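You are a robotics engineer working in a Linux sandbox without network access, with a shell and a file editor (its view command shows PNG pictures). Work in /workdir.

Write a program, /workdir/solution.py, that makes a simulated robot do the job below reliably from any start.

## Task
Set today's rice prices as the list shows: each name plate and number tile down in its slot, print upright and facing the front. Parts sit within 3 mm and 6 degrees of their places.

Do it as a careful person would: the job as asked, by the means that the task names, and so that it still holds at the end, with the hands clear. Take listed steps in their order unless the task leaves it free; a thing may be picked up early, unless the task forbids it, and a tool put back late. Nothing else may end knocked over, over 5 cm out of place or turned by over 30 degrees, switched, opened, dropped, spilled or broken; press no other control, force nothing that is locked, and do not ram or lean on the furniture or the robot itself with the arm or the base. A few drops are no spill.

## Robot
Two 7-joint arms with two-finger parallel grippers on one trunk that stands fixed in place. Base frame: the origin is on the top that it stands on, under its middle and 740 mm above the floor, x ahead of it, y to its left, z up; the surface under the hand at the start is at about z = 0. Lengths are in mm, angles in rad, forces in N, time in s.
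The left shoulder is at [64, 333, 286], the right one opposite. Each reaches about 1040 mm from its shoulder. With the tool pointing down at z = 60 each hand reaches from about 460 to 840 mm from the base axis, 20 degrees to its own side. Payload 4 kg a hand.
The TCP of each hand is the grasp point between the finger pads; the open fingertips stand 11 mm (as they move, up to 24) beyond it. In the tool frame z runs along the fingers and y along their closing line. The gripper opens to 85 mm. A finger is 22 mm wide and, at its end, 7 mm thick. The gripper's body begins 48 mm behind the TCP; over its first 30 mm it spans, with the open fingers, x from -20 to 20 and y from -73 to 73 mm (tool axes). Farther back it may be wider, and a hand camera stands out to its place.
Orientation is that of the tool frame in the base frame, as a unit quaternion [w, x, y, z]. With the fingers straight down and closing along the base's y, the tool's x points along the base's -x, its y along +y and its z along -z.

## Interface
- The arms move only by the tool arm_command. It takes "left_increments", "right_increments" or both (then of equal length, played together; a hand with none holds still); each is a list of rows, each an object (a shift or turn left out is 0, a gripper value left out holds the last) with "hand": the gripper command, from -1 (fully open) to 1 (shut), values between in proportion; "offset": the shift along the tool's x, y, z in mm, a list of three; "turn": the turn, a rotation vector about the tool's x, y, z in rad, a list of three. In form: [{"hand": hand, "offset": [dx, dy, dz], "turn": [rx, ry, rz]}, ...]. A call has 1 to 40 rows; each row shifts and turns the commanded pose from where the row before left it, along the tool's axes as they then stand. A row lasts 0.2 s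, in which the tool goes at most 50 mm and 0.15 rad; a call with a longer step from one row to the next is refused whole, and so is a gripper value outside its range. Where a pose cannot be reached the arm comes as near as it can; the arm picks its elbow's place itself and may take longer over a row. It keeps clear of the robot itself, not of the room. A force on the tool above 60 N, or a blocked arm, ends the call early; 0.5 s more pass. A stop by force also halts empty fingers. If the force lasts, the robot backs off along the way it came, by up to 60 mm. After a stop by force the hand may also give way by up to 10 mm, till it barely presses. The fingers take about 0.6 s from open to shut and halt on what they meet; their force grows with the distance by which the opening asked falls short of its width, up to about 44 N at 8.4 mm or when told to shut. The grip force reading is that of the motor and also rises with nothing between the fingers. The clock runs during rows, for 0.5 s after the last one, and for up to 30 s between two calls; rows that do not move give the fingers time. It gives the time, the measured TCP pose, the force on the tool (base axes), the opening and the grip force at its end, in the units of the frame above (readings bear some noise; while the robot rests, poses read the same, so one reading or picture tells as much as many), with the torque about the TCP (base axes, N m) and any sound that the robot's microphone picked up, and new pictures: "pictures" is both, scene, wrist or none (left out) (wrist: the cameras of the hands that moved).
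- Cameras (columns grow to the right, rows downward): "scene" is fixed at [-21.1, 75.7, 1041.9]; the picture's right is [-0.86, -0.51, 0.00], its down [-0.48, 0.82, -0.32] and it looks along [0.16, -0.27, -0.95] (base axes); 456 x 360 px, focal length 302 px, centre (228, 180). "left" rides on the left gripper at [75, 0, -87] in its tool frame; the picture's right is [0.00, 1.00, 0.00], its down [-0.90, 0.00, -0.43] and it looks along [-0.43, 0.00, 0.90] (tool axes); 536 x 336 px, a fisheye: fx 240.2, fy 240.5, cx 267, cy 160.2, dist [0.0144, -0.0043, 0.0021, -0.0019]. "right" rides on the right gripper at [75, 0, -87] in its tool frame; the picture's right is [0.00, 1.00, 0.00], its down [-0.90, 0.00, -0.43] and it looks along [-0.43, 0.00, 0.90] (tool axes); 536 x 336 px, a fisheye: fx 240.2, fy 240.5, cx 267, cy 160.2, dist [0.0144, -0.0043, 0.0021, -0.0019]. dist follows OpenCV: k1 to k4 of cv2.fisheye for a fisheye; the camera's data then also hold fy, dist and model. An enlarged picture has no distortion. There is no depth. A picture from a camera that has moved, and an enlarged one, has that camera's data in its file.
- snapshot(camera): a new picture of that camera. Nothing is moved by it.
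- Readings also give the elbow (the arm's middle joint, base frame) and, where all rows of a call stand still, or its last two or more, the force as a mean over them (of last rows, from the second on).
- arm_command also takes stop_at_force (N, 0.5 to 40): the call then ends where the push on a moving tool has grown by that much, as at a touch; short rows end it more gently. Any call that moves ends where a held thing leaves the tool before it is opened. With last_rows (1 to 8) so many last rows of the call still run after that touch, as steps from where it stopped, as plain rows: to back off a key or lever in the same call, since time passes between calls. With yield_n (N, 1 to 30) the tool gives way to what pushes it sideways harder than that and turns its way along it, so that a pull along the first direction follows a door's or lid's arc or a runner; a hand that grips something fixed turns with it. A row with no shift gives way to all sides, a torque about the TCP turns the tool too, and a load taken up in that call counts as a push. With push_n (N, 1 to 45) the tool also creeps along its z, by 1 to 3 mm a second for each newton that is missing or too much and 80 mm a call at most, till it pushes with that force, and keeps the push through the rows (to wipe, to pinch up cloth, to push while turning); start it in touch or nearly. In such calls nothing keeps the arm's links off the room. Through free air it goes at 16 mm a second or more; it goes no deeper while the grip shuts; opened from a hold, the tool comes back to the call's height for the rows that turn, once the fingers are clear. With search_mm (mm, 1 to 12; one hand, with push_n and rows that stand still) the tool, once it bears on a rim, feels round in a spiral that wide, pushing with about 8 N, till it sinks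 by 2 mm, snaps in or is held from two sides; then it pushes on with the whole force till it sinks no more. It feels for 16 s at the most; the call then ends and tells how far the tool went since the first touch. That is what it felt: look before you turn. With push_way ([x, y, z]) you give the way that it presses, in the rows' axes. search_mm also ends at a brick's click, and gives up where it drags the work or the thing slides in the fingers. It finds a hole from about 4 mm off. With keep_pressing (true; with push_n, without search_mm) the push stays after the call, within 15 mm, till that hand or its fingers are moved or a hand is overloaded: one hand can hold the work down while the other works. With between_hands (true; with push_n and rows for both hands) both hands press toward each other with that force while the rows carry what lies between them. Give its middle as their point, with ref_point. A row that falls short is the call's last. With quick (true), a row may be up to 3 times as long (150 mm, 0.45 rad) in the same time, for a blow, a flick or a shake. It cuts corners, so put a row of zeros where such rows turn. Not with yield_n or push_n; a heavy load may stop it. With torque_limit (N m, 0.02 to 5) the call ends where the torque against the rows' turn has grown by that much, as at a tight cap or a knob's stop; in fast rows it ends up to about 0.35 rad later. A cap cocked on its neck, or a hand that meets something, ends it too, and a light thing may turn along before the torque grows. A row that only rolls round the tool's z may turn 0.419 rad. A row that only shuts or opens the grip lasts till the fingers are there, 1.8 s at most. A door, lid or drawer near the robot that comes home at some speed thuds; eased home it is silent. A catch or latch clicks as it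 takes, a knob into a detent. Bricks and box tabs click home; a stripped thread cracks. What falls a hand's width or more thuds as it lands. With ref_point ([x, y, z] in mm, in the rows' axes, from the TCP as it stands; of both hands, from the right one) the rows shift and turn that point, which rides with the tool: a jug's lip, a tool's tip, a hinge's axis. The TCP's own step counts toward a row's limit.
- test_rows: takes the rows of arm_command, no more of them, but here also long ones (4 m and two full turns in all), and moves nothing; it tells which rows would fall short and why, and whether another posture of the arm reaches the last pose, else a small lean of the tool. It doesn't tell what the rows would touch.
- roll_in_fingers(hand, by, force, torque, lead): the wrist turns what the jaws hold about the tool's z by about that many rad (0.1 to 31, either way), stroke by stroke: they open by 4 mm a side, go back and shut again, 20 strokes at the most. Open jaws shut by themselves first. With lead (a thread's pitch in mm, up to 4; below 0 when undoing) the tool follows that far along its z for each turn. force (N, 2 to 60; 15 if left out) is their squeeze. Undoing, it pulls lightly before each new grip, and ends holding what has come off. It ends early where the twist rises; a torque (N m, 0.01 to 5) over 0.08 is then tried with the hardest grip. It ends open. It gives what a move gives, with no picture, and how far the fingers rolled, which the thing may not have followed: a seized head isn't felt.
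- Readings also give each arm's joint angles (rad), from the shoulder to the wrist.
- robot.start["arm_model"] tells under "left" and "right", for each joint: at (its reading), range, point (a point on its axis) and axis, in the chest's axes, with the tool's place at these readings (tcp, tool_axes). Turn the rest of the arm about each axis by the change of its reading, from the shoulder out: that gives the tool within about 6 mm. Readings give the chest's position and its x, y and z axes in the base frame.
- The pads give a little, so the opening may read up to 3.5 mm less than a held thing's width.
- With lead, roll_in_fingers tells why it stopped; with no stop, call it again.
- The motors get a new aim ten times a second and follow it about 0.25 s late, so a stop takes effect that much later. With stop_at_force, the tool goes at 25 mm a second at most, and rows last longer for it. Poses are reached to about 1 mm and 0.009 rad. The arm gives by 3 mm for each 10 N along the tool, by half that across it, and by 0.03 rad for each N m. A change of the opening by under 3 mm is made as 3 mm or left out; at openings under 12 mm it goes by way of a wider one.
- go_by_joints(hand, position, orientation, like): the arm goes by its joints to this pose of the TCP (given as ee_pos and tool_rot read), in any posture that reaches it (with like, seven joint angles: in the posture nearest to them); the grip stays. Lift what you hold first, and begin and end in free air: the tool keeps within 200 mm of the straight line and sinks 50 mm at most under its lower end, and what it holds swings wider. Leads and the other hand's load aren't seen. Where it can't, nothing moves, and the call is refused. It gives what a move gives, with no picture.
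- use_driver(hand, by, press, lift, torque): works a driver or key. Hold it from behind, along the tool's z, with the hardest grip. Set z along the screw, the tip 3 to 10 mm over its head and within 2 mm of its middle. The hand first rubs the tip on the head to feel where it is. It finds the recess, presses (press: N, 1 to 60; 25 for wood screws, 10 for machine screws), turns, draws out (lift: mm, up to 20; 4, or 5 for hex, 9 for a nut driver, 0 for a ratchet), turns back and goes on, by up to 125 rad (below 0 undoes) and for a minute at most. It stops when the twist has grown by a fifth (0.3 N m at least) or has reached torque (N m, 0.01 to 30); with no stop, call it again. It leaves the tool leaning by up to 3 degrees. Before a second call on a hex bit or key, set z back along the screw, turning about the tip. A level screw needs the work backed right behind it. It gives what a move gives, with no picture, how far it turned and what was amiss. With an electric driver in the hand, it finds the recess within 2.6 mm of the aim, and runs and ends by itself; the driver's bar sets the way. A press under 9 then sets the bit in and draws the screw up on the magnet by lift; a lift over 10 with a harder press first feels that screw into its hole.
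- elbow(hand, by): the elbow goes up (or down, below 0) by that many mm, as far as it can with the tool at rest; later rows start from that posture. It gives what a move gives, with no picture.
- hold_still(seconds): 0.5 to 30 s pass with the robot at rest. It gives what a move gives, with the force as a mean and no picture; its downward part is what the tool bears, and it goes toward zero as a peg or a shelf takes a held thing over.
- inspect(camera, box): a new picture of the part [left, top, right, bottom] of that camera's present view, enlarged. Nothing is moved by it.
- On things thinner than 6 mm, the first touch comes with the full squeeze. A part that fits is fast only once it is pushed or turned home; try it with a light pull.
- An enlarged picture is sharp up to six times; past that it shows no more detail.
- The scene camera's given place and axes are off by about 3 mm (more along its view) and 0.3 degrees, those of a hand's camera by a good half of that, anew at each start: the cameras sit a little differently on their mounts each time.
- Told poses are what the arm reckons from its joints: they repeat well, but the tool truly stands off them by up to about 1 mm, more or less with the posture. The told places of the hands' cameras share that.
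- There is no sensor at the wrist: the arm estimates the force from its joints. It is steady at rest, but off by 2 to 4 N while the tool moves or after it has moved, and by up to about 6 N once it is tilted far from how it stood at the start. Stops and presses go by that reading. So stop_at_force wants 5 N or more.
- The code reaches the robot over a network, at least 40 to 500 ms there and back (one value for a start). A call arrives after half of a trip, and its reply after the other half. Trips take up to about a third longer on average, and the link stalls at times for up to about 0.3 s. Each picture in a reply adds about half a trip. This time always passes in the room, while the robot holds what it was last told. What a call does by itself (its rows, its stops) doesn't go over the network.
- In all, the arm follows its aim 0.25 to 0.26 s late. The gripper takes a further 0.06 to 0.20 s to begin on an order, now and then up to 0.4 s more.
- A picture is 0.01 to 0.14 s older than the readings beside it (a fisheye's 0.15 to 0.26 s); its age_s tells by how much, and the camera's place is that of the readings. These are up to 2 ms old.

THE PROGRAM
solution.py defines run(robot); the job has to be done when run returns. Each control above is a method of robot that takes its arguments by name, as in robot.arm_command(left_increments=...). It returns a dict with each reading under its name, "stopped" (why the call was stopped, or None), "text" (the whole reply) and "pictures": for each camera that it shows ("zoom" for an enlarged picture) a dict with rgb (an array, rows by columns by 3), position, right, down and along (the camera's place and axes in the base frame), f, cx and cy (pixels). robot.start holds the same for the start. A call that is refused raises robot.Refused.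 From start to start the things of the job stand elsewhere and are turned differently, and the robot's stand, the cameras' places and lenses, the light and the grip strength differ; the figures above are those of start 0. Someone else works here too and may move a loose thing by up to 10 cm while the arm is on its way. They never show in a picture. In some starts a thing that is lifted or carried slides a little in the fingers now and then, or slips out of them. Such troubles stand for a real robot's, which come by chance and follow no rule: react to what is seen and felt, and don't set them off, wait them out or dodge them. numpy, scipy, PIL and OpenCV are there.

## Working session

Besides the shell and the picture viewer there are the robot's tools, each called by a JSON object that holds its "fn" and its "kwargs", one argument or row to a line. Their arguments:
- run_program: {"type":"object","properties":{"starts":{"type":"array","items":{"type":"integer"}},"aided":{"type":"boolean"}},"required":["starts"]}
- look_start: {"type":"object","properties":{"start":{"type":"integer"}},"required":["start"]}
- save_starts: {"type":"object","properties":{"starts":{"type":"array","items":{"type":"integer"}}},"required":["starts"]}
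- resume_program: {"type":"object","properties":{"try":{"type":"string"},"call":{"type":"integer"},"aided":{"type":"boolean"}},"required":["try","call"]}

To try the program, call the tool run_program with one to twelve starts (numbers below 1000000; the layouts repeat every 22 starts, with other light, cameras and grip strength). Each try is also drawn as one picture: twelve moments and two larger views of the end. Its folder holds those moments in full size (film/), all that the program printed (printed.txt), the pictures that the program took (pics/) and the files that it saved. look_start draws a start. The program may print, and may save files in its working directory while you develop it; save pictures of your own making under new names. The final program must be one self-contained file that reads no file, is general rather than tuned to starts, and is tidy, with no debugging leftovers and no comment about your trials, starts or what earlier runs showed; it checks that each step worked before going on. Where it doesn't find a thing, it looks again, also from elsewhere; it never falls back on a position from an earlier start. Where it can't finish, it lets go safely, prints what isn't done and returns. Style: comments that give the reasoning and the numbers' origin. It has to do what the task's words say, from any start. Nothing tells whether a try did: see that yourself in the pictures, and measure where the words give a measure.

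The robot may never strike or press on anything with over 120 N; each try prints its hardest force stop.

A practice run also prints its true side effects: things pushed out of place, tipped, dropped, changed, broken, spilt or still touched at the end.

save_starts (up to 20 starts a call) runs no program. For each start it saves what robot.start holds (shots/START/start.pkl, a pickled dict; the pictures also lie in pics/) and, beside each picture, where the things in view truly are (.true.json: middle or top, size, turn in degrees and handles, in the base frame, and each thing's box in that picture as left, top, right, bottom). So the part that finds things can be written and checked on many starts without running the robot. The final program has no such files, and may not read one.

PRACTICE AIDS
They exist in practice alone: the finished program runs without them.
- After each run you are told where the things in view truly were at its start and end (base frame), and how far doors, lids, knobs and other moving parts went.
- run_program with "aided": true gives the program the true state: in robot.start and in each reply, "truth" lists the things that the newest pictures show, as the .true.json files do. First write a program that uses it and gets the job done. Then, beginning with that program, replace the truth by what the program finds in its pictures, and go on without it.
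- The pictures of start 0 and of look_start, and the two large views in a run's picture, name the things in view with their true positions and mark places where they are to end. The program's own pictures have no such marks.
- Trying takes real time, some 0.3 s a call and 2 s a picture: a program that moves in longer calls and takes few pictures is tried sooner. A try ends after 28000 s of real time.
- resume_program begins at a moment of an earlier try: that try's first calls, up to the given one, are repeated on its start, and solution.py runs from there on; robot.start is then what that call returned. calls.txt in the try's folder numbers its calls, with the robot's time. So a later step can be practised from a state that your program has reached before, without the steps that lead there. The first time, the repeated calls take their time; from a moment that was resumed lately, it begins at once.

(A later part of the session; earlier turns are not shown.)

```bash
cd /workdir && ls && wc -l src/*.py && cat build.sh && cat src/a_geom.py src/b_arm.py
```

```text
__pycache__
base.py
boardfit.pkl
boards.pkl
build.sh
cam.py
cases.pkl
dev.py
exp
mont.py
old
pics
runs
sheet.py
shots
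solution.py
src
start0
t1.py
t10.py
t11.py
t12.py
t13.py
t14.py
t15.py
t16.py
t17.py
t18.py
t2.py
t20.py
t21.py
t22.py
t23.py
t24.py
t25.py
t26.py
t27.py
t28.py
t29.py
t3.py
t30.py
t31.py
t32.py
t4.py
t5.py
t6.py
t7.py
t8.py
t9.py
view
   192 src/a_geom.py
   222 src/b_arm.py
   118 src/c_pic.py
   252 src/d_fit.py
   147 src/e_loose.py
   118 src/f_body.py
    67 src/g_grips.py
   208 src/h_world.py
   182 src/i_plan.py
   275 src/j_survey.py
   246 src/k_job.py
    83 src/z_dev.py
  2110 total
#!/bin/bash
# ./build.sh [test file]: the development build; ./build.sh final: the real one
cd /workdir
if [ "$1" = final ]; then cat src/[a-y]_*.py src/run.py > solution.py
elif [ -n "$1" ]; then cat src/[a-y]_*.py > solution.py; sed "/^#TEST/r $1" src/z_dev.py >> solution.py
else cat src/[a-y]_*.py src/z_dev.py > solution.py; fi
python3 -m py_compile solution.py
"""Set the rice prices: read the list, then move each plate and tile from its holder to its slot.

The list's cells have the colours of the pieces that they ask for. Each piece is pinched by its
faces, carried upright and lowered into its slot, with a look before and after each of these steps.
One that slips out is searched for, picked up as it lies and, if need be, passed to the other hand.

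Lengths are in mm and angles in rad. A pose is a 4x4 matrix in the base frame. Board, holders,
list and pieces all have x to the right as seen from their front, y to their back and z up.
"""
import contextlib
import functools
import itertools

import cv2
import numpy as np
from scipy.ndimage import gaussian_filter, gaussian_filter1d
from scipy.optimize import least_squares, linear_sum_assignment
from scipy.spatial.distance import cdist
from scipy.spatial.transform import Rotation

HANDS = ("left", "right")
UP = np.array([0.0, 0.0, 1.0])


class Trouble(Exception):
    """A step did not work; the text says what was seen or felt."""


class NoWay(Trouble):
    """No posture or path was found, and nothing was moved."""


class Hopeless(Trouble):
    """All has been tried that trying again would try."""


# ---------------------------------------------------------------------------- poses and boxes
def pose(at=(0, 0, 0), turn=(0, 0, 0)):
    """The pose with this place and this rotation vector."""
    result = np.eye(4)
    result[:3, :3] = Rotation.from_rotvec(np.array(turn, float)).as_matrix()
    result[:3, 3] = at
    return result


def pose_of_axes(at, x, y, z):
    result = np.eye(4)
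    result[:3] = np.column_stack([x, y, z, at])
    return result


def flat_pose(x, y, yaw):
    return pose((x, y, 0), (0, 0, yaw))


def yaw_of(frame):
    return np.arctan2(frame[1, 0], frame[0, 0])


def raised(frame, by):
    return pose((0, 0, by)) @ frame


def backed(tool, by):
    """The tool drawn back along its fingers."""
    return tool @ pose((0, 0, -by))


def nudged(frame, change):
    """The pose shifted along and turned about its own axes."""
    return frame @ pose(change[:3], change[3:])


def inverse(frame):
    return np.linalg.inv(frame)


def apply(frame, points):
    return np.asarray(points, float) @ frame[:3, :3].T + frame[:3, 3]


def turn_of(frame):
    return Rotation.from_matrix(frame[:3, :3]).as_rotvec()


def gap(one, other):
    """The distance and the angle between two poses."""
    step = inverse(one) @ other
    return np.linalg.norm(step[:3, 3]), np.linalg.norm(turn_of(step))


def close_to(one, other, distance, angle):
    return np.all(np.array(gap(one, other)) < (distance, angle))


def unit(vectors):
    return vectors / np.maximum(np.linalg.norm(vectors, axis=-1, keepdims=True), 1e-9)


def direction(bearing, dip):
    """The unit vector with this bearing that points this far below the level, in degrees."""
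    bearing, dip = np.radians([bearing, dip])
    return np.array([np.cos(bearing) * np.cos(dip), np.sin(bearing) * np.cos(dip), -np.sin(dip)])


def ramp(values, zero, one):
    return np.clip((values - zero) / (one - zero), 0, 1).astype(np.float32)


def grid(*axes):
    return np.stack(np.meshgrid(*axes, indexing="ij"), -1).reshape(-1, len(axes)).astype(float)


def block(foot, size):
    """A box, as (pose of its middle, half sizes), that stands on the pose foot."""
    return foot @ pose((0, 0, size[2] / 2)), np.array(size, float) / 2


def placed(frame, boxes):
    return [(frame @ middle, half) for middle, half in boxes]


def grown(boxes, by):
    return [(middle, half + by) for middle, half in boxes]


def shell(boxes, spacing):
    """Points on the boxes' surfaces, corners included, at most spacing apart."""
    points = []
    for middle, half in boxes:
        lattice = grid(*[np.linspace(-1, 1, int(2 * size / spacing) + 2) for size in half])
        points.append(apply(middle, lattice[np.abs(lattice).max(1) == 1] * half))
    return np.concatenate(points)


def outside(points, boxes):
    """How far each point lies outside the nearest box; below 0 within one."""
    columns = np.reshape(points, (-1, 3)).T.copy()
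    least = np.full(columns.shape[1], np.inf)
    for middle, half in boxes:
        beyond = np.abs(middle[:3, :3].T @ (columns - middle[:3, 3:])) - half[:, None]
        least = np.minimum(least, np.sqrt((np.maximum(beyond, 0) ** 2).sum(0)) + np.minimum(beyond.max(0), 0))
    return least.reshape(np.shape(points)[:-1])


# ---------------------------------------------------------------------------- the things
# All sizes were measured in enlarged pictures of the hand cameras. A piece's frame is at its middle.
THICK, HEIGHT = 7.0, 56.0
SIZE = {"plate": np.array([100.0, THICK, HEIGHT]), "tile": np.array([40.0, THICK, HEIGHT])}
PRINT_WIDTH = {"plate": 82.0, "tile": 20.0}
# A box looks the same after these half turns; only the print tells them apart.
FLIPS = [pose(turn=np.pi * np.array(axis)) for axis in ((0, 0, 0), (0, 0, 1), (0, 1, 0), (1, 0, 0))]

SOCKET = 12.0                        # depth of a slot; its 2 mm lead-in catches a piece 2.4 mm off
STEP_RUN, BOARD_WIDTH = 46.0, 248.0
TREADS = [((step - 1.5) * STEP_RUN, 22.0 + 24.0 * step) for step in range(4)]    # as (y, z)
# The slots, from the low step up and from left to right, as (kind, pose of the piece).
SLOTS = [(kind, pose((x, y, z + HEIGHT / 2)))
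         for y, z in TREADS for kind, x in (("plate", -56.5), ("tile", 36.5), ("tile", 90.5))]
STEP_BOXES = [block(pose((0, y, 0)), (BOARD_WIDTH, STEP_RUN, z)) for y, z in TREADS]
RIM_BOXES = [block(raised(slot, -HEIGHT / 2), (SIZE[kind][0] + 9.3, THICK + 8.9, SOCKET)) for kind, slot in SLOTS]

# A holder is a base with rows of sockets, in which the pieces' feet stand 20 above the table.
BASES = {"plate": (242.0, 110.0, 18.0), "tile": (210.0, 144.0, 18.0)}
SEAT_ROWS = {"plate": ((-60, 60), (-28, 28)), "tile": ((-70, 0, 70), (-50, 0, 50))}
SEATS = {kind: [pose((x, y, 20 + HEIGHT / 2)) for y in ys for x in xs] for kind, (xs, ys) in SEAT_ROWS.items()}
SEAT_BOXES = {kind: [block(raised(seat, -2 - HEIGHT / 2), (SIZE[kind][0] + 11, THICK + 10.4, SOCKET))
                     for seat in seats] for kind, seats in SEATS.items()}

# The list is a 420 x 300 sheet that leans back by 30 degrees on two ribs and a base plate. Its
# cells, as (left, right, bottom, top) on the sheet, come in the order of SLOTS.
SHEET = pose((0, -96, 86), (-np.radians(30.5), 0, 0))
CELLS = [(left, right, 15 + 65 * row, 68 + 65 * row)
         for row in range(4) for left, right in ((-126, 44), (65, 120), (133, 188))]
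LIST_BOXES = [block(SHEET @ pose((0, 3, 0)), (420, 6, 300)), block(pose(), (348, 202, 4))]
LIST_BOXES += [block(pose((x, 5, 0)), (10, 190, 86)) for x in (-120, 120)]

BODIES = {"board": STEP_BOXES + RIM_BOXES, "list": LIST_BOXES}
BODIES.update({kind: [block(pose(), size)] + SEAT_BOXES[kind] for kind, size in BASES.items()})
SOCKETS = {("board", number): slot for number, slot in enumerate(SLOTS)}
SOCKETS.update({(kind, number): (kind, seat) for kind in SEATS for number, seat in enumerate(SEATS[kind])})
CLUTTER_TOP = 95.0                   # the cartons, 90 high, are the tallest things that are not modelled


def piece_box(frame, kind):
    return frame, SIZE[kind] / 2


def on_sheet(points):
    return apply(SHEET, np.insert(np.array(points, float), 1, 0, axis=-1))


# ---------------------------------------------------------------------------- the arms
WIDE = 85.0    # the gripper's full opening


def fingertip(opening):
    """How far the fingertips stand beyond the TCP: they ride on 57 mm links, 11 when open, 24 when shut."""
    return np.sqrt(57 ** 2 - (opening / 2 - 5.7) ** 2) - 32.6


def hand_boxes(opening):
    """The hand's shape in the tool frame, as the other hand's camera shows it."""
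    inner, tip = opening / 2, fingertip(opening)
    boxes = [block(pose((0, 0, -98)), (40, 80, 50)), block(pose((0, 0, -155)), (76, 76, 60)),    # palm and wrist
             block(pose((81, 0, -118)), (34, 34, 40)), block(pose((-42, 0, -119)), (32, 34, 40))]    # cameras
    knuckle = np.array([56 + 0.04 * opening, -62 - 0.25 * opening])
    links = (((inner + 23, tip - 48), knuckle, 28), ((inner + 9, tip - 46), (13, -74), 40), ((31, -80), knuckle, 14))
    for side in (-1, 1):
        boxes += [block(pose((0, side * (inner + 3.5), tip - 38)), (22, 7, 38)),
                  block(pose((0, side * (inner + 9.5), tip - 41)), (20, 6, 34)),
                  block(pose((0, side * (inner + 15), tip - 56)), (28, 28, 17))]
        for one, other, width in links:
            (y, z), (run, rise) = np.add(one, other) / 2, np.subtract(other, one)
            boxes.append((pose((0, side * y, z), (np.arctan2(-side * run, rise), 0, 0)),
                          np.array([width, 13, np.hypot(run, rise) + 12]) / 2))
    return boxes


# For quick checks, balls (x, y, z, radius) in the tool frame cover the same shape and the arm's end.
WRIST_BALLS = np.array([(0, 0, -255, 48), (0, 0, -205, 46), (0, 0, -160, 46), (52, 22, -165, 30), (52, -22, -165, 30)])
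HAND_BALLS = np.r_[WRIST_BALLS, [(0, 0, -112, 44), (84, 0, -103, 28), (50, 0, -112, 22), (-42, 0, -99, 27),
                                 (0, 48, -70, 19), (0, -48, -70, 19), (0, 0, -70, 26)]].astype(float)


def finger_balls(opening):
    inner, tip = opening / 2, fingertip(opening)
    return np.array([ball for side in (-1, 1) for ball in
                     ((0, side * (inner + 14), tip - 52, 23), (0, side * (inner + 5), tip - 14, 17))])


# The trunk's mast leans back from the base's origin and carries a head.
MAST_BALLS = np.array([(0, 0, 30, 50), (40, 0, 105, 40), (-40, 0, 105, 45), (-120, -15, 820, 115)]
                      + [(-160 * t, 0, 120 + 590 * t, 30) for t in np.linspace(0, 1, 15)], float)


class Arm:
    """Kinematics from robot.start["arm_model"]. With all joints at zero the arm stands straight
    up, and its axes are z, y, z, y, z, y, z: a shoulder, an elbow and a wrist."""

    def __init__(self, name, start):
        model = start["arm_model"][name]
        self.name = name
        self.low, self.high = np.array(model["range"]).T
        chain = pose_of_axes(start["chest position"], *start["chest axes"])
        axes, points = [], []
        for axis, point, reading in zip(unit(np.array(model["axis"])), np.array(model["point"]), model["at"]):
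            axes.append(chain[:3, :3] @ axis)
            points.append(apply(chain, point))
            chain = chain @ pose(point, -reading * axis) @ pose(-point)
        self.axes, self.points = np.array(axes), np.array(points)
        self.twists = np.zeros((7, 4, 4))    # each joint's motion per rad
        self.twists[:, :3, :3] = np.cross(np.eye(3), self.axes[:, None])
        self.twists[:, :3, 3] = np.cross(self.points, self.axes)
        self.tool = chain @ pose_of_axes(model["tcp"], *model["tool_axes"])
        self.signs = np.sign(self.axes.sum(1))
        self.shoulder, elbow, wrist = self.points[[1, 3, 5]]
        self.upper, self.fore = elbow[2] - self.shoulder[2], wrist[2] - elbow[2]
        self.hand_length = self.tool[2, 3] - wrist[2]
        # The links are about 46 thick, and their housings bulge at the joints.
        self.column = np.array([(*self.points[0, :2], z, 47 + 13 * ramp(z, 160, 280)) for z in range(30, 290, 25)])
        self.links = [(1, self.shoulder + UP * self.upper * t, r) for t, r in
                      ((0.2, 56), (0.36, 50), (0.52, 48), (0.68, 52), (0.84, 60), (1, 66))]
        self.links += [(3, elbow + UP * self.fore * t, r) for t, r in
                       ((0.22, 60), (0.42, 50), (0.62, 48), (0.82, 52), (1, 58))]

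    def chain(self, joints):
        """For each link and posture the motion from the zero posture (Rodrigues), and the tool's poses."""
        angles, twists = joints.T[..., None, None], self.twists[:, None]
        steps = np.eye(4) + np.sin(angles) * twists + (1 - np.cos(angles)) * (twists @ twists)
        motions = np.array(list(itertools.accumulate(steps, np.matmul)))
        return motions, motions[-1] @ self.tool

    def tool_at(self, joints):
        return self.chain(np.array([joints], float))[1][0]

    def balls(self, joints, tool_balls):
        """The middles (postures, balls, 3) and the radii of the balls that cover the moving links."""
        motions, tools = self.chain(joints)
        links = [motions[link][:, :3, :3] @ point + motions[link][:, :3, 3] for link, point, _ in self.links]
        hand = tool_balls[:, :3] @ tools[:, :3, :3].transpose(0, 2, 1) + tools[:, None, :3, 3]
        radii = np.r_[[radius for _, _, radius in self.links], tool_balls[:, 3]]
        return np.concatenate([np.stack(links, 1), hand], 1), radii

    def follow(self, joints, target):
        """Bring each posture to the target by the least joint motion; tells which got there."""
        for _ in range(8):
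            motions, tools = self.chain(joints)
            # A lever of 300 makes shifts and turns weigh alike.
            turn = Rotation.from_matrix(target[:3, :3] @ tools[:, :3, :3].transpose(0, 2, 1)).as_rotvec()
            error = np.c_[(target[:3, 3] - tools[:, :3, 3]) / 300, turn]
            there = np.linalg.norm(error, axis=1) < 1e-3
            if there.all():
                break
            axes = np.einsum("jnab,jb->nja", motions[..., :3, :3], self.axes)
            points = np.einsum("jnab,jb->nja", motions[..., :3, :], np.c_[self.points, np.ones(7)])
            jacobian = np.concatenate([np.cross(axes, tools[:, None, :3, 3] - points) / 300, axes], 2)
            normal = jacobian.transpose(0, 2, 1) @ jacobian + 1e-4 * np.eye(6)
            joints = joints + np.clip((jacobian @ np.linalg.solve(normal, error[..., None]))[..., 0], -0.3, 0.3)
        return joints, there

    def postures(self, target):
        """Postures that reach the target with the elbow up or to a side and the wrist either way.
        The closed form leaves out the few mm by which the axes miss each other; follow mends that."""
        reach = target[:3, 3] - self.hand_length * target[:3, 2] - self.shoulder
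        bend = (reach @ reach - self.upper ** 2 - self.fore ** 2) / (2 * self.upper * self.fore)
        if not np.cos(self.high[3]) < bend < 1:
            return np.zeros((0, 7))
        q4 = np.arccos(bend)
        q3 = np.linspace(-1.65, 1.65, 23)
        q3 = q3[np.abs(self.fore * np.sin(q4) * np.sin(q3)) < np.hypot(*reach[:2])]
        ahead, aside = self.fore * np.sin(q4) * np.array([np.cos(q3), np.sin(q3)])
        out = np.sqrt(reach[0] ** 2 + reach[1] ** 2 - aside ** 2)
        q2 = np.arctan2(out, reach[2]) - np.arctan2(ahead, self.upper + self.fore * bend)
        q1 = np.arctan2(reach[1], reach[0]) - np.arctan2(aside, out)
        joints = np.column_stack([q1, q2, q3, q4 + 0 * q3, 0 * q3, 0 * q3, 0 * q3])
        rest = self.chain(joints * self.signs)[0][3][:, :3, :3].transpose(0, 2, 1) \
            @ target[:3, :3] @ self.tool[:3, :3].T
        joints[:, 4] = np.arctan2(rest[:, 1, 2], rest[:, 0, 2])
        joints[:, 5] = np.arccos(np.clip(rest[:, 2, 2], -1, 1))
        joints[:, 6] = np.arctan2(rest[:, 2, 1], -rest[:, 2, 0])
        flipped = joints * (1, 1, 1, 1, 1, -1, 1) + (0, 0, 0, 0, np.pi, 0, np.pi)
        joints, there = self.follow(np.r_[joints, flipped] * self.signs, target)
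        joints = (joints[there] + np.pi) % (2 * np.pi) - np.pi
        return joints[self.margin(joints) > 0.03]

    def margin(self, joints):
        return np.minimum(joints - self.low, self.high - joints).min(-1)

    def strain(self, joints):
        """A cost that grows near a joint's end, a straight elbow or wrist, and with a low elbow."""
        near_end = np.maximum(0.35 - np.minimum(joints - self.low, self.high - joints), 0) / 0.35
        straight = np.maximum(0.6 - joints[:, 3], 0) / 0.6 + 0.5 * np.maximum(0.3 - np.abs(joints[:, 5]), 0) / 0.3
        return 4 * (near_end ** 2).sum(1) + 4 * straight ** 2 + 0.5 * joints[:, 2] ** 2


class Room:
    """What one arm has to keep clear of: boxes, balls (the mast and the other arm), the table's
    clutter, the bounds of the work in x and y, and postures in which it has met something."""

    def __init__(self, arm, boxes, balls, bounds, blocked):
        self.arm, self.boxes, self.balls, self.bounds, self.blocked = arm, boxes, balls, bounds, blocked

    def clearance(self, joints, load=None):
        """The least free distance for each posture. On the way, load gives the balls of the fingers
        and what they hold. Without it the hand is at work, close to things by design, and only the
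        arm is checked against those."""
        middles, radii = self.arm.balls(joints, HAND_BALLS if load is None else np.r_[HAND_BALLS, load])
        links = len(self.arm.links)
        arm = slice(links + len(WRIST_BALLS) if load is None else None)

        def between(some, balls):
            apart = cdist(middles[:, some].reshape(-1, 3), balls[:, :3]) - balls[:, 3]
            return (apart.min(1).reshape(len(joints), -1) - radii[some]).min(1)

        # A hand at work may go below the clutter's top; a load is carried just above it.
        floor = np.full(len(radii), CLUTTER_TOP)
        floor[links + 2:] = 0 if load is None else CLUTTER_TOP - 20
        inside = np.minimum(middles[..., :2] - self.bounds[0], self.bounds[1] - middles[..., :2]).min(2)
        free = [(middles[..., 2] - radii - floor).min(1), (inside - radii).min(1),
                (outside(middles[:, arm], self.boxes) - radii[arm]).min(1),
                between(slice(None), self.balls), between(slice(links - 2, None), self.arm.column),
                (np.linalg.norm(middles[:, links:, None] - middles[:, None, :5], axis=-1)    # hand and upper arm
                 - radii[links:, None] - radii[:5]).min((1, 2))]
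        free += [200 * (np.abs(joints - posture).max(1) - 0.3) for posture in self.blocked]
        return np.min(free, axis=0)

    def way(self, begin, end, load):
        """Postures from begin to end between which the joints can go straight: at once, by a raised
        middle, or else as two random trees find them (RRT-connect)."""
        ends = np.array([begin, end])
        at_ends = self.clearance(ends, load)

        def is_open(*nodes):
            joints = np.concatenate([np.linspace(one, other, int(np.abs(other - one).max() / 0.04) + 2)
                                     for one, other in zip(nodes, nodes[1:])])
            # 12 mm to spare; near an end that has less, the demand grows by 30 mm for each rad.
            demand = (at_ends - 3 + 30 * np.abs(joints[:, None] - ends).max(2)).min(1)
            return np.all(self.clearance(joints, load) >= np.minimum(demand, 12))

        if is_open(begin, end):
            return [begin, end]
        middle = ends.mean(0)
        for rise in (30, 60, 100, 150):
            (via,), (there,) = self.arm.follow(middle[None], raised(self.arm.tool_at(middle), rise))
            if there and self.arm.margin(via) > 0.05 and is_open(begin, via, end):
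                return [begin, via, end]
        chance = np.random.default_rng(0)
        low = np.maximum(ends.min(0) - 0.8, self.arm.low + 0.08)
        high = np.minimum(ends.max(0) + 0.8, self.arm.high - 0.08)
        trees = [[[begin]], [[end]]]     # each node is kept as the whole way from its root

        def nearest(tree, joints):
            return min(tree, key=lambda way: np.abs(way[-1] - joints).sum())

        for attempt in range(1500):
            growing, other = trees[attempt % 2], trees[1 - attempt % 2]
            aim = chance.uniform(low, high)
            way = nearest(growing, aim)
            node = way[-1] + (aim - way[-1]) * min(1, chance.uniform(0.1, 0.7) / np.abs(aim - way[-1]).max())
            if not is_open(way[-1], node):
                continue
            growing.append(way + [node])
            rest = nearest(other, node)
            if is_open(node, rest[-1]):
                whole = (growing[-1] + rest[::-1])[::1 if attempt % 2 == 0 else -1]
                short = [0]
                while short[-1] < len(whole) - 1:
                    short.append(next((k for k in range(len(whole) - 1, short[-1] + 1, -1)
                                       if is_open(whole[short[-1]], whole[k])), short[-1] + 1))
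                return [whole[k] for k in short]
        raise NoWay(f"the {self.arm.name} arm finds no free way")
```

```bash
cd /workdir && cat src/c_pic.py src/d_fit.py
```

```text
# ---------------------------------------------------------------------------- pictures
WOOD = np.array([4.9, 0.25, 0.45], np.float32)    # the table top's usual tone


def tones(rgb):
    """Brightness, redness and yellowness as logarithms, so that shade and colour cast only shift
    them. The 12 keeps the grain of dark pixels out."""
    red, green, blue = np.moveaxis(np.log(np.asarray(rgb, np.float32) + 12), -1, 0)
    return np.stack([(red + green + blue) / 3, red - green, green - blue], -1)


def colour_cast(rgb):
    """What a camera adds to all tones. The table top, which fills most of a view, is the grey card."""
    off = tones(rgb[::2, ::2]).reshape(-1, 3) - WOOD
    wood = off[np.all(np.abs(off) < (0.7, 0.22, 0.32), axis=1)]
    return np.median(wood, axis=0) if len(wood) > 400 else np.zeros(3, np.float32)


def crossing(box, eye, rays):
    """How far from the eye each ray enters the box; infinite where it misses."""
    middle, half = box
    origin, rays = (eye - middle[:3, 3]) @ middle[:3, :3], rays @ middle[:3, :3] + 1e-12
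    one, other = (-half - origin) / rays, (half - origin) / rays
    enter, leave = np.minimum(one, other).max(-1), np.maximum(one, other).min(-1)
    return np.where((enter < leave) & (leave > 0), enter, np.inf)


class Picture:
    """A picture with its camera. mount corrects the told camera pose, in the camera's own axes.
    boxes and balls cover the robot, which hides what is behind it."""

    def __init__(self, data, mount=np.eye(4), cast=0.0, boxes=(), balls=()):
        self.data, self.cast, self.boxes, self.balls = data, cast, list(boxes), balls
        self.rgb = np.asarray(data["rgb"], np.float32)
        self.told = pose_of_axes(data["position"], data["right"], data["down"], data["along"])
        self.told[:3, :3] = Rotation.from_matrix(self.told[:3, :3]).as_matrix()
        self.camera = self.told @ mount
        self.eye = self.camera[:3, 3]
        self.focal = np.array([data["f"], data.get("fy", data["f"])])
        self.centre = np.array([data["cx"], data["cy"]])
        self.size = np.array(self.rgb.shape[1::-1])
        self.fisheye = data.get("model") == "fisheye"

    def tones(self):
        return tones(cv2.GaussianBlur(self.rgb, (0, 0), 0.7)) - self.cast

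    def bend(self, angle):
        return 1 + sum(k * angle ** (2 * i + 2) for i, k in enumerate(self.data["dist"]))

    def project(self, points, camera=None):
        seen = apply(inverse(self.camera if camera is None else camera), points)
        if self.fisheye:
            radius = np.maximum(np.linalg.norm(seen[..., :2], axis=-1, keepdims=True), 1e-9)
            angle = np.minimum(np.arctan2(radius, seen[..., 2:]), 1.5)
            return seen[..., :2] / radius * angle * self.bend(angle) * self.focal + self.centre
        return seen[..., :2] / np.maximum(seen[..., 2:], 1e-3) * self.focal + self.centre

    def rays(self, pixels):
        """Unit directions in the base frame."""
        flat = (np.asarray(pixels, float) - self.centre) / self.focal
        along = np.ones(flat.shape[:-1] + (1,))
        if self.fisheye:
            radius = np.maximum(np.linalg.norm(flat, axis=-1, keepdims=True), 1e-9)
            angle = radius / self.bend(radius / self.bend(radius))
            flat, along = flat / radius * np.sin(angle), np.cos(angle)
        return unit(np.concatenate([flat, along], -1)) @ self.camera[:3, :3].T

    def shows(self, pixels):
        inside = ((pixels >= 1) & (pixels <= self.size - 2)).all(-1)
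        if self.fisheye:    # the lens's image circle ends about 1.1 rad off its axis
            inside &= np.linalg.norm((pixels - self.centre) / self.focal, axis=-1) < 1.08
        return inside

    def read(self, pixels, layer=None):
        """The colours (or the values of a layer of the picture's size) at these pixels."""
        layer = self.rgb if layer is None else layer
        flat = np.clip(pixels, -10, 10000).astype(np.float32).reshape(-1, 2)
        rows = np.resize(flat, (len(flat) // 1000 + 1, 1000, 2))    # remap takes no very long row
        values = cv2.remap(layer, rows, None, cv2.INTER_LINEAR)
        return values.reshape(-1, *layer.shape[2:])[:len(flat)].reshape(pixels.shape[:-1] + layer.shape[2:])

    def tone_at(self, points):
        return tones(self.read(self.project(points))) - self.cast

    def depth(self, rays, boxes, balls=()):
        """How far each ray goes till it meets one of the boxes or balls."""
        depth = np.full(len(rays), np.inf)

        def grazing(middle, radius):
            toward = middle - self.eye
            along = rays @ toward
            return np.flatnonzero((toward @ toward - along ** 2 < radius ** 2) & (along > -radius)), along

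        for box in boxes:
            near, _ = grazing(box[0][:3, 3], np.linalg.norm(box[1]))
            depth[near] = np.minimum(depth[near], crossing(box, self.eye, rays[near]))
        for ball in balls:
            near, along = grazing(ball[:3], ball[3])
            depth[near] = np.minimum(depth[near], along[near])
        return depth

    def sees(self, points, boxes=()):
        """Which points lie in the picture with nothing between them and the camera. Boxes are taken
        0.1 smaller, so that their own surface counts as seen."""
        depth = self.depth(unit(points - self.eye), grown(boxes, -0.1) + self.boxes, self.balls)
        return self.shows(self.project(points)) & (depth > np.linalg.norm(points - self.eye, axis=-1) - 0.1)

    def render(self, groups=()):
        """For each pixel the distance to what it should show, and what that is: 0 for the table,
        1 and up for these groups of boxes, -1 for the robot or nothing."""
        pixels = grid(np.arange(self.size[1]), np.arange(self.size[0]))[:, ::-1]
        rays = self.rays(pixels)
        depths = [self.depth(rays, self.boxes, self.balls), self.eye[2] / np.maximum(-rays[:, 2], 0.05)]
        depths = np.array(depths + [self.depth(rays, boxes) for boxes in groups], np.float32)
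        labels = np.where(self.shows(pixels), depths.argmin(0) - 1, -1)
        return depths.min(0).reshape(self.size[::-1]), labels.reshape(self.size[::-1])


# ---------------------------------------------------------------------------- fitting models to edges
class Edges:
    """Points on a model's edges, with each edge's direction, in the model's own frame. With bright,
    the edges run anticlockwise (seen from above) round something redder than its surroundings."""

    def __init__(self, lines, spacing, bright=False):
        points, ways = [], []
        for one, other in lines:
            count = max(3, int(np.linalg.norm(other - one) / spacing))
            points.append(one + np.outer((np.arange(count) + 0.75) / (count + 0.5), other - one))
            ways.append(np.tile(unit(other - one), (count, 1)))
        self.points, self.ways, self.bright = np.concatenate(points), np.concatenate(ways), bright


def ring(corners):
    return list(zip(corners, np.roll(corners, -1, axis=0)))


def top_corners(box):
    return apply(box[0], box[1] * np.array([(-1, -1, 1), (1, -1, 1), (1, 1, 1), (-1, 1, 1)]))


def box_lines(box):
    top = top_corners(box)
    bottom = top - 2 * box[1][2] * box[0][:3, 2]
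    return ring(top) + list(zip(top, bottom)) + ring(bottom)


class Sighting:
    """How strong an edge the picture has across each visible point of a model near a pose."""

    def __init__(self, picture, edges, frame, boxes, reach):
        self.picture = picture
        points, ways = apply(frame, edges.points), edges.ways @ frame[:3, :3].T
        self.pixels = picture.project(points)
        run = picture.project(points + ways) - self.pixels
        self.scale = picture.focal[0] / np.linalg.norm(points - picture.eye, axis=1)    # px per mm
        keep = picture.sees(points, boxes) & (np.linalg.norm(run, axis=1) > 0.25 * self.scale)
        self.points, self.pixels, self.scale, run = edges.points[keep], self.pixels[keep], self.scale[keep], run[keep]
        # Each direction gets the same say, or long edges would drown the short ones that cross them.
        axis = np.abs(edges.ways[keep]).argmax(1)
        self.share = 1 / np.maximum(np.bincount(axis, minlength=3), 0.04 * len(keep) + 2)[axis]
        along = unit(run)
        self.across = np.c_[-along[:, 1], along[:, 0]]
        self.typical = np.median(self.scale) if keep.any() else 1.0
        self.pitch = max(0.5, reach * self.typical / 40)
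        count = int((reach * self.typical + 3) / self.pitch)
        self.offsets = np.arange(-count, count + 1) * self.pitch
        lines = self.pixels[:, None] + self.offsets[:, None] * self.across[:, None]
        colours = np.mean([picture.read(lines + aside * along[:, None]) for aside in (-2, -1, 0, 1, 2)], axis=0)
        slope = gaussian_filter1d(colours, max(1.0, 0.9 / self.pitch), axis=1, order=1)
        rise = np.maximum(-slope[..., 0], 0) if edges.bright else np.linalg.norm(slope, axis=-1) * 0.7
        # The step in grey levels that this slope stands for; wood grain makes up to about 15.
        self.step = rise * 2.5 * max(1.0, 1.2 / self.pitch) * picture.shows(lines)
        self.strength = self.step ** 2 / (self.step ** 2 + (60 if edges.bright else 22) ** 2)

    def shift(self, frame, camera=None):
        """How many px across its edge each point lies from where it was looked for."""
        return ((self.picture.project(apply(frame, self.points), camera) - self.pixels) * self.across).sum(1)

    def support(self, shifts, blur=0.0):
        """The points' edge strengths at these shifts, summed by their shares; blur is in mm."""
        strength = self.strength
        if blur:
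            strength = gaussian_filter1d(strength, max(0.3, blur * self.typical / self.pitch), axis=1)
        index = np.rint((shifts - self.offsets[0]) / self.pitch).astype(int)
        return strength[np.arange(len(strength)), np.clip(index, 0, len(self.offsets) - 1)] @ self.share

    def lock(self, frame, within):
        """Tie each point to the strongest edge near where the pose puts it."""
        away = (self.offsets - self.shift(frame)[:, None]) / np.maximum(within * self.scale, 1.5)[:, None]
        step, rows = self.step, np.arange(len(self.step))
        peaks = np.zeros(step.shape, bool)
        peaks[:, 1:-1] = (step[:, 1:-1] > step[:, :-2]) & (step[:, 1:-1] >= step[:, 2:])
        merit = peaks * self.strength * np.exp(-away ** 2 / 2)
        best = np.clip(merit.argmax(1), 1, step.shape[1] - 2)
        before, at, after = step[rows, best - 1], step[rows, best], step[rows, best + 1]
        part = np.clip((before - after) / np.minimum(2 * (before - 2 * at + after), -1e-6), -0.5, 0.5)
        self.found = self.offsets[best] + part * self.pitch
        self.weight = self.strength[rows, best] * (merit[rows, best] > 0.1)

    def misfit(self, frame, camera=None, firm=False):
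        """Residuals in units of the edges' noise (1 px); unless firm, strays are flattened."""
        error = self.shift(frame, camera) - self.found
        return self.weight * (error if firm else np.sign(error) * np.sqrt(np.log1p(error ** 2)))


class Model:
    """A rigid thing: its boxes, which hide its own far edges, its edges, and its half size."""

    def __init__(self, boxes, edges, lever):
        self.boxes, self.edges, self.lever = boxes, edges, lever

    def sight(self, pictures, frame, reach, others):
        return [Sighting(picture, self.edges, frame, placed(frame, self.boxes) + list(others), reach)
                for picture in pictures]

    def align(self, pictures, frame, spans, others=()):
        """Try all poses within spans (shifts along and turns about the model's own axes) and
        return the one whose edges the pictures show best. The other boxes hide edges."""
        sizes = np.array(spans) * np.repeat((1, self.lever), 3)
        fine = max(sizes.max() / 9, 0.5)
        tries = grid(*[np.linspace(-span, span, 2 * int(np.ceil(size / fine)) + 1) for span, size in zip(spans, sizes)])
        total = -1e-6 * np.abs(tries).sum(1)    # where nothing is seen, the pose stays
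        for seen in self.sight(pictures, frame, np.linalg.norm(sizes), others):
            small = np.diag((0.5, 0.5, 0.5, 0.005, 0.005, 0.005))
            slopes = np.array([seen.shift(nudged(frame, change)) / change.max() for change in small])
            total += np.concatenate([seen.support(some @ slopes, fine / 2)
                                     for some in np.array_split(tries, len(tries) // 2000 + 1)])
        return nudged(frame, tries[total.argmax()])

    def polish(self, pictures, frame, freedom, others=()):
        """Least squares on the nearest edges; freedom is how far each of the six directions may
        be expected to move. Returns the pose and the edges' mean strength, from 0 to 1."""
        freedom, change = np.array(freedom, float), np.zeros(6)
        for within in (1.2, 0.6):
            now = nudged(frame, change * freedom)
            sightings = self.sight(pictures, now, 3.0, others)
            for seen in sightings:
                seen.lock(now, within)
            change = least_squares(lambda c: np.concatenate(
                [seen.misfit(nudged(frame, c * freedom)) for seen in sightings] + [c]), change, max_nfev=25).x
        frame = nudged(frame, change * freedom)
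        support = sum(seen.support(seen.shift(frame)) for seen in sightings)
        return frame, support / max(sum(seen.share.sum() for seen in sightings), 1.5)


def piece_model(kind):
    """A piece's edges are rounded, which makes it look 0.2 smaller all round."""
    box, = grown([piece_box(np.eye(4), kind)], -0.2)
    return Model([box], Edges(box_lines(box), 4), np.linalg.norm(box[1]))


# ---------------------------------------------------------------------------- finding board, holders and list
def layers(picture):
    """For each pixel how much it looks like each kind of surface, from its tone against the table's."""
    light, red, yellow = np.moveaxis(picture.tones() - WOOD, -1, 0)
    foreign = ramp(np.hypot(red - 0.04, 0.8 * yellow), 0.14, 0.26)
    green = ramp(red, -0.30, -0.42) * ramp(yellow, -0.65, -0.5)
    return {"green": green, "wood": 1 - foreign, "foreign": foreign,
            "brown": (1 - foreign) * ramp(red * 3 - light, 0.1, 0.45),
            "paper": ramp(light, -0.1, 0.15) * ramp(yellow, -0.1, -0.2) * ramp(red, -0.45, -0.35)}


def border(length, depth):
    return Edges(ring(top_corners(block(pose(), (length, depth, 0)))), 24).points


class Thing(Model):
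    """A model that stands on the table, with marks (layer, weight, points) that say what its
    surfaces and surroundings look like."""

    def __init__(self, boxes, edges, lever, marks):
        super().__init__(boxes, edges, lever)
        self.marks = marks

    def guesses(self, pictures, middle, extent, yaw_span, others):
        """The best six poses for the marks, on a 4 mm and 3 degree grid about the pose middle."""
        cell, pad = 4.0, 70    # the pad is wider than any thing's half
        shape = (2 * np.array(extent) / cell).astype(int) + 1
        corner = middle[:2, 3] - extent
        table = np.stack(np.meshgrid(*[corner[i] + (np.arange(shape[i] + 2 * pad) - pad) * cell for i in (0, 1)],
                                     indexing="ij"), -1)
        maps = {}
        for picture in pictures:
            look, clear = layers(picture), (picture.render()[1] >= 0).astype(np.float32)
            for z in {z for _, _, points in self.marks for z in points[:, 2]}:
                pixels = picture.project(np.dstack([table, np.full(table.shape[:2], z)]))
                shown = picture.read(pixels, clear)
                for layer in {layer for layer, _, points in self.marks if z in points[:, 2]}:
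                    maps[layer, z] = maps.get((layer, z), 0) + (picture.read(pixels, look[layer]) - 0.5) * shown
        yaws = yaw_of(middle) + np.radians(np.arange(-yaw_span, yaw_span + 1, 3))
        scores = np.zeros((len(yaws), *shape), np.float32)
        for score, yaw in zip(scores, yaws):
            for layer, weight, points in self.marks:
                cells = np.rint(apply(flat_pose(0, 0, yaw), points)[:, :2] / cell).astype(int) + pad
                for (i, j), z in zip(cells, points[:, 2]):
                    score += maps[layer, z][i:i + shape[0], j:j + shape[1]] * np.float32(weight / len(points))
        # No thing's middle can be within 40 of another thing.
        scores[:, outside(np.dstack([table, np.full(table.shape[:2], 10)])[pad:-pad, pad:-pad], others) < 40] = -np.inf
        found = []
        for _ in range(6):
            k, i, j = np.unravel_index(scores.argmax(), scores.shape)
            found.append(flat_pose(*(corner + cell * np.array([i, j])), yaws[k]))
            scores[max(k - 2, 0):k + 3, max(i - 3, 0):i + 4, max(j - 3, 0):j + 4] = -np.inf
        return found

    def likeness(self, pictures, frame, others):
        """How well the visible marks agree with the pictures: 1 for all, 0 for no better than chance."""
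        total = 0.0
        looks = [layers(picture) for picture in pictures]
        for layer, weight, points in self.marks:
            points = apply(frame, points)
            hiding = list(others) + ([] if layer == "foreign" else placed(frame, self.boxes))
            values = np.concatenate([picture.read(picture.project(points), look[layer])[picture.sees(points, hiding)]
                                     for picture, look in zip(pictures, looks)])
            total += weight * (2 * values - 1).sum() / max(len(values), len(points) / 4)
        return total / sum(abs(weight) for _, weight, _ in self.marks)

    def settle(self, pictures, frame, span, others=()):
        """The pose on the table, within span of the given one, at which the edges fit; and how well."""
        frame = flat_pose(*frame[:2, 3], yaw_of(frame))
        while span > 2:
            frame = self.align(pictures, frame, (span, span, 0, 0, 0, span / self.lever), others)
            span /= 3
        return self.polish(pictures, frame, (2, 2, 0.3, 0, 0, 0.02), others)

    def find(self, pictures, middle, extent, yaw_span, others):
        """The best pose in this part of the table, and a mark from 0 to 1 for how sure it is."""
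        results = []
        for guess in self.guesses(pictures, middle, extent, yaw_span, others):
            frame, support = self.settle(pictures, guess, 10, others)
            results.append((frame, np.sqrt(support * max(self.likeness(pictures, frame, others), 0))))
        return max(results, key=lambda result: result[1])


def board_thing(filled):
    """The green board with its white rims, and pieces in the slots whose numbers are in filled."""
    treads = np.concatenate([grid(np.linspace(-112, 112, 15), (y - 15, y + 14), [z]) for y, z in TREADS])
    rims = Edges([line for box in RIM_BOXES for line in ring(top_corners(box))], 8, bright=True)
    marks = [("green", 2, treads), ("green", -1, border(BOARD_WIDTH + 50, 4 * STEP_RUN + 50))]
    return Thing(BODIES["board"] + [piece_box(SLOTS[i][1], SLOTS[i][0]) for i in filled], rims, 130, marks)


def holder_thing(kind, filled):
    """A brown holder with pieces in the seats whose numbers are in filled."""
    length, depth, top = BASES[kind]
    pieces = [box for i in filled for box in placed(SEATS[kind][i], piece_model(kind).boxes)]
    lines = [line for box in BODIES[kind][:1] + pieces for line in box_lines(box)]
    lines += [line for i, box in enumerate(SEAT_BOXES[kind]) if i not in filled for line in ring(top_corners(box))]
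    rows = np.array(SEAT_ROWS[kind][1])
    lanes = np.r_[(rows[1:] + rows[:-1]) / 2, 8 - depth / 2, depth / 2 - 8]
    around = border(length + 24, depth + 24)
    marks = [("brown", 1, grid(np.linspace(8 - length / 2, length / 2 - 8, 14), lanes, [top])),
             ("brown", -0.7, around), ("wood", 0.5, around)]
    if filled:
        body = grid(np.arange(8 - SIZE[kind][0] / 2, SIZE[kind][0] / 2, 12), [0], (8, 24))
        marks.append(("foreign", min(1.0, 0.2 * len(filled)), np.concatenate([apply(box[0], body) for box in pieces])))
    return Thing(BODIES[kind] + pieces, Edges(lines, 8), 120, marks)


def list_thing():
    """White paper between the coloured cells, and a green bar under each row."""
    outlines = [(-210, 210, 0, 300)] + CELLS + [(-138, 201, bottom - 7.5, bottom) for _, _, bottom, _ in CELLS[::3]]
    lines = [line for a, b, c, d in outlines for line in ring(on_sheet([(a, c), (b, c), (b, d), (a, d)]))]
    heights = 41 + 65 * np.arange(4)
    marks = [("paper", 2, on_sheet(grid((-205, -140, -133, 54, 126, 195, 203), heights))),
             ("paper", -1, on_sheet(grid((71, 77, 108, 114, 139, 145, 176, 182), heights))),
             ("green", 0.7, on_sheet(grid(np.linspace(-130, 195, 10), heights - 30)))]
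    return Thing(LIST_BOXES[:1], Edges(lines, 16), 220, marks)
```

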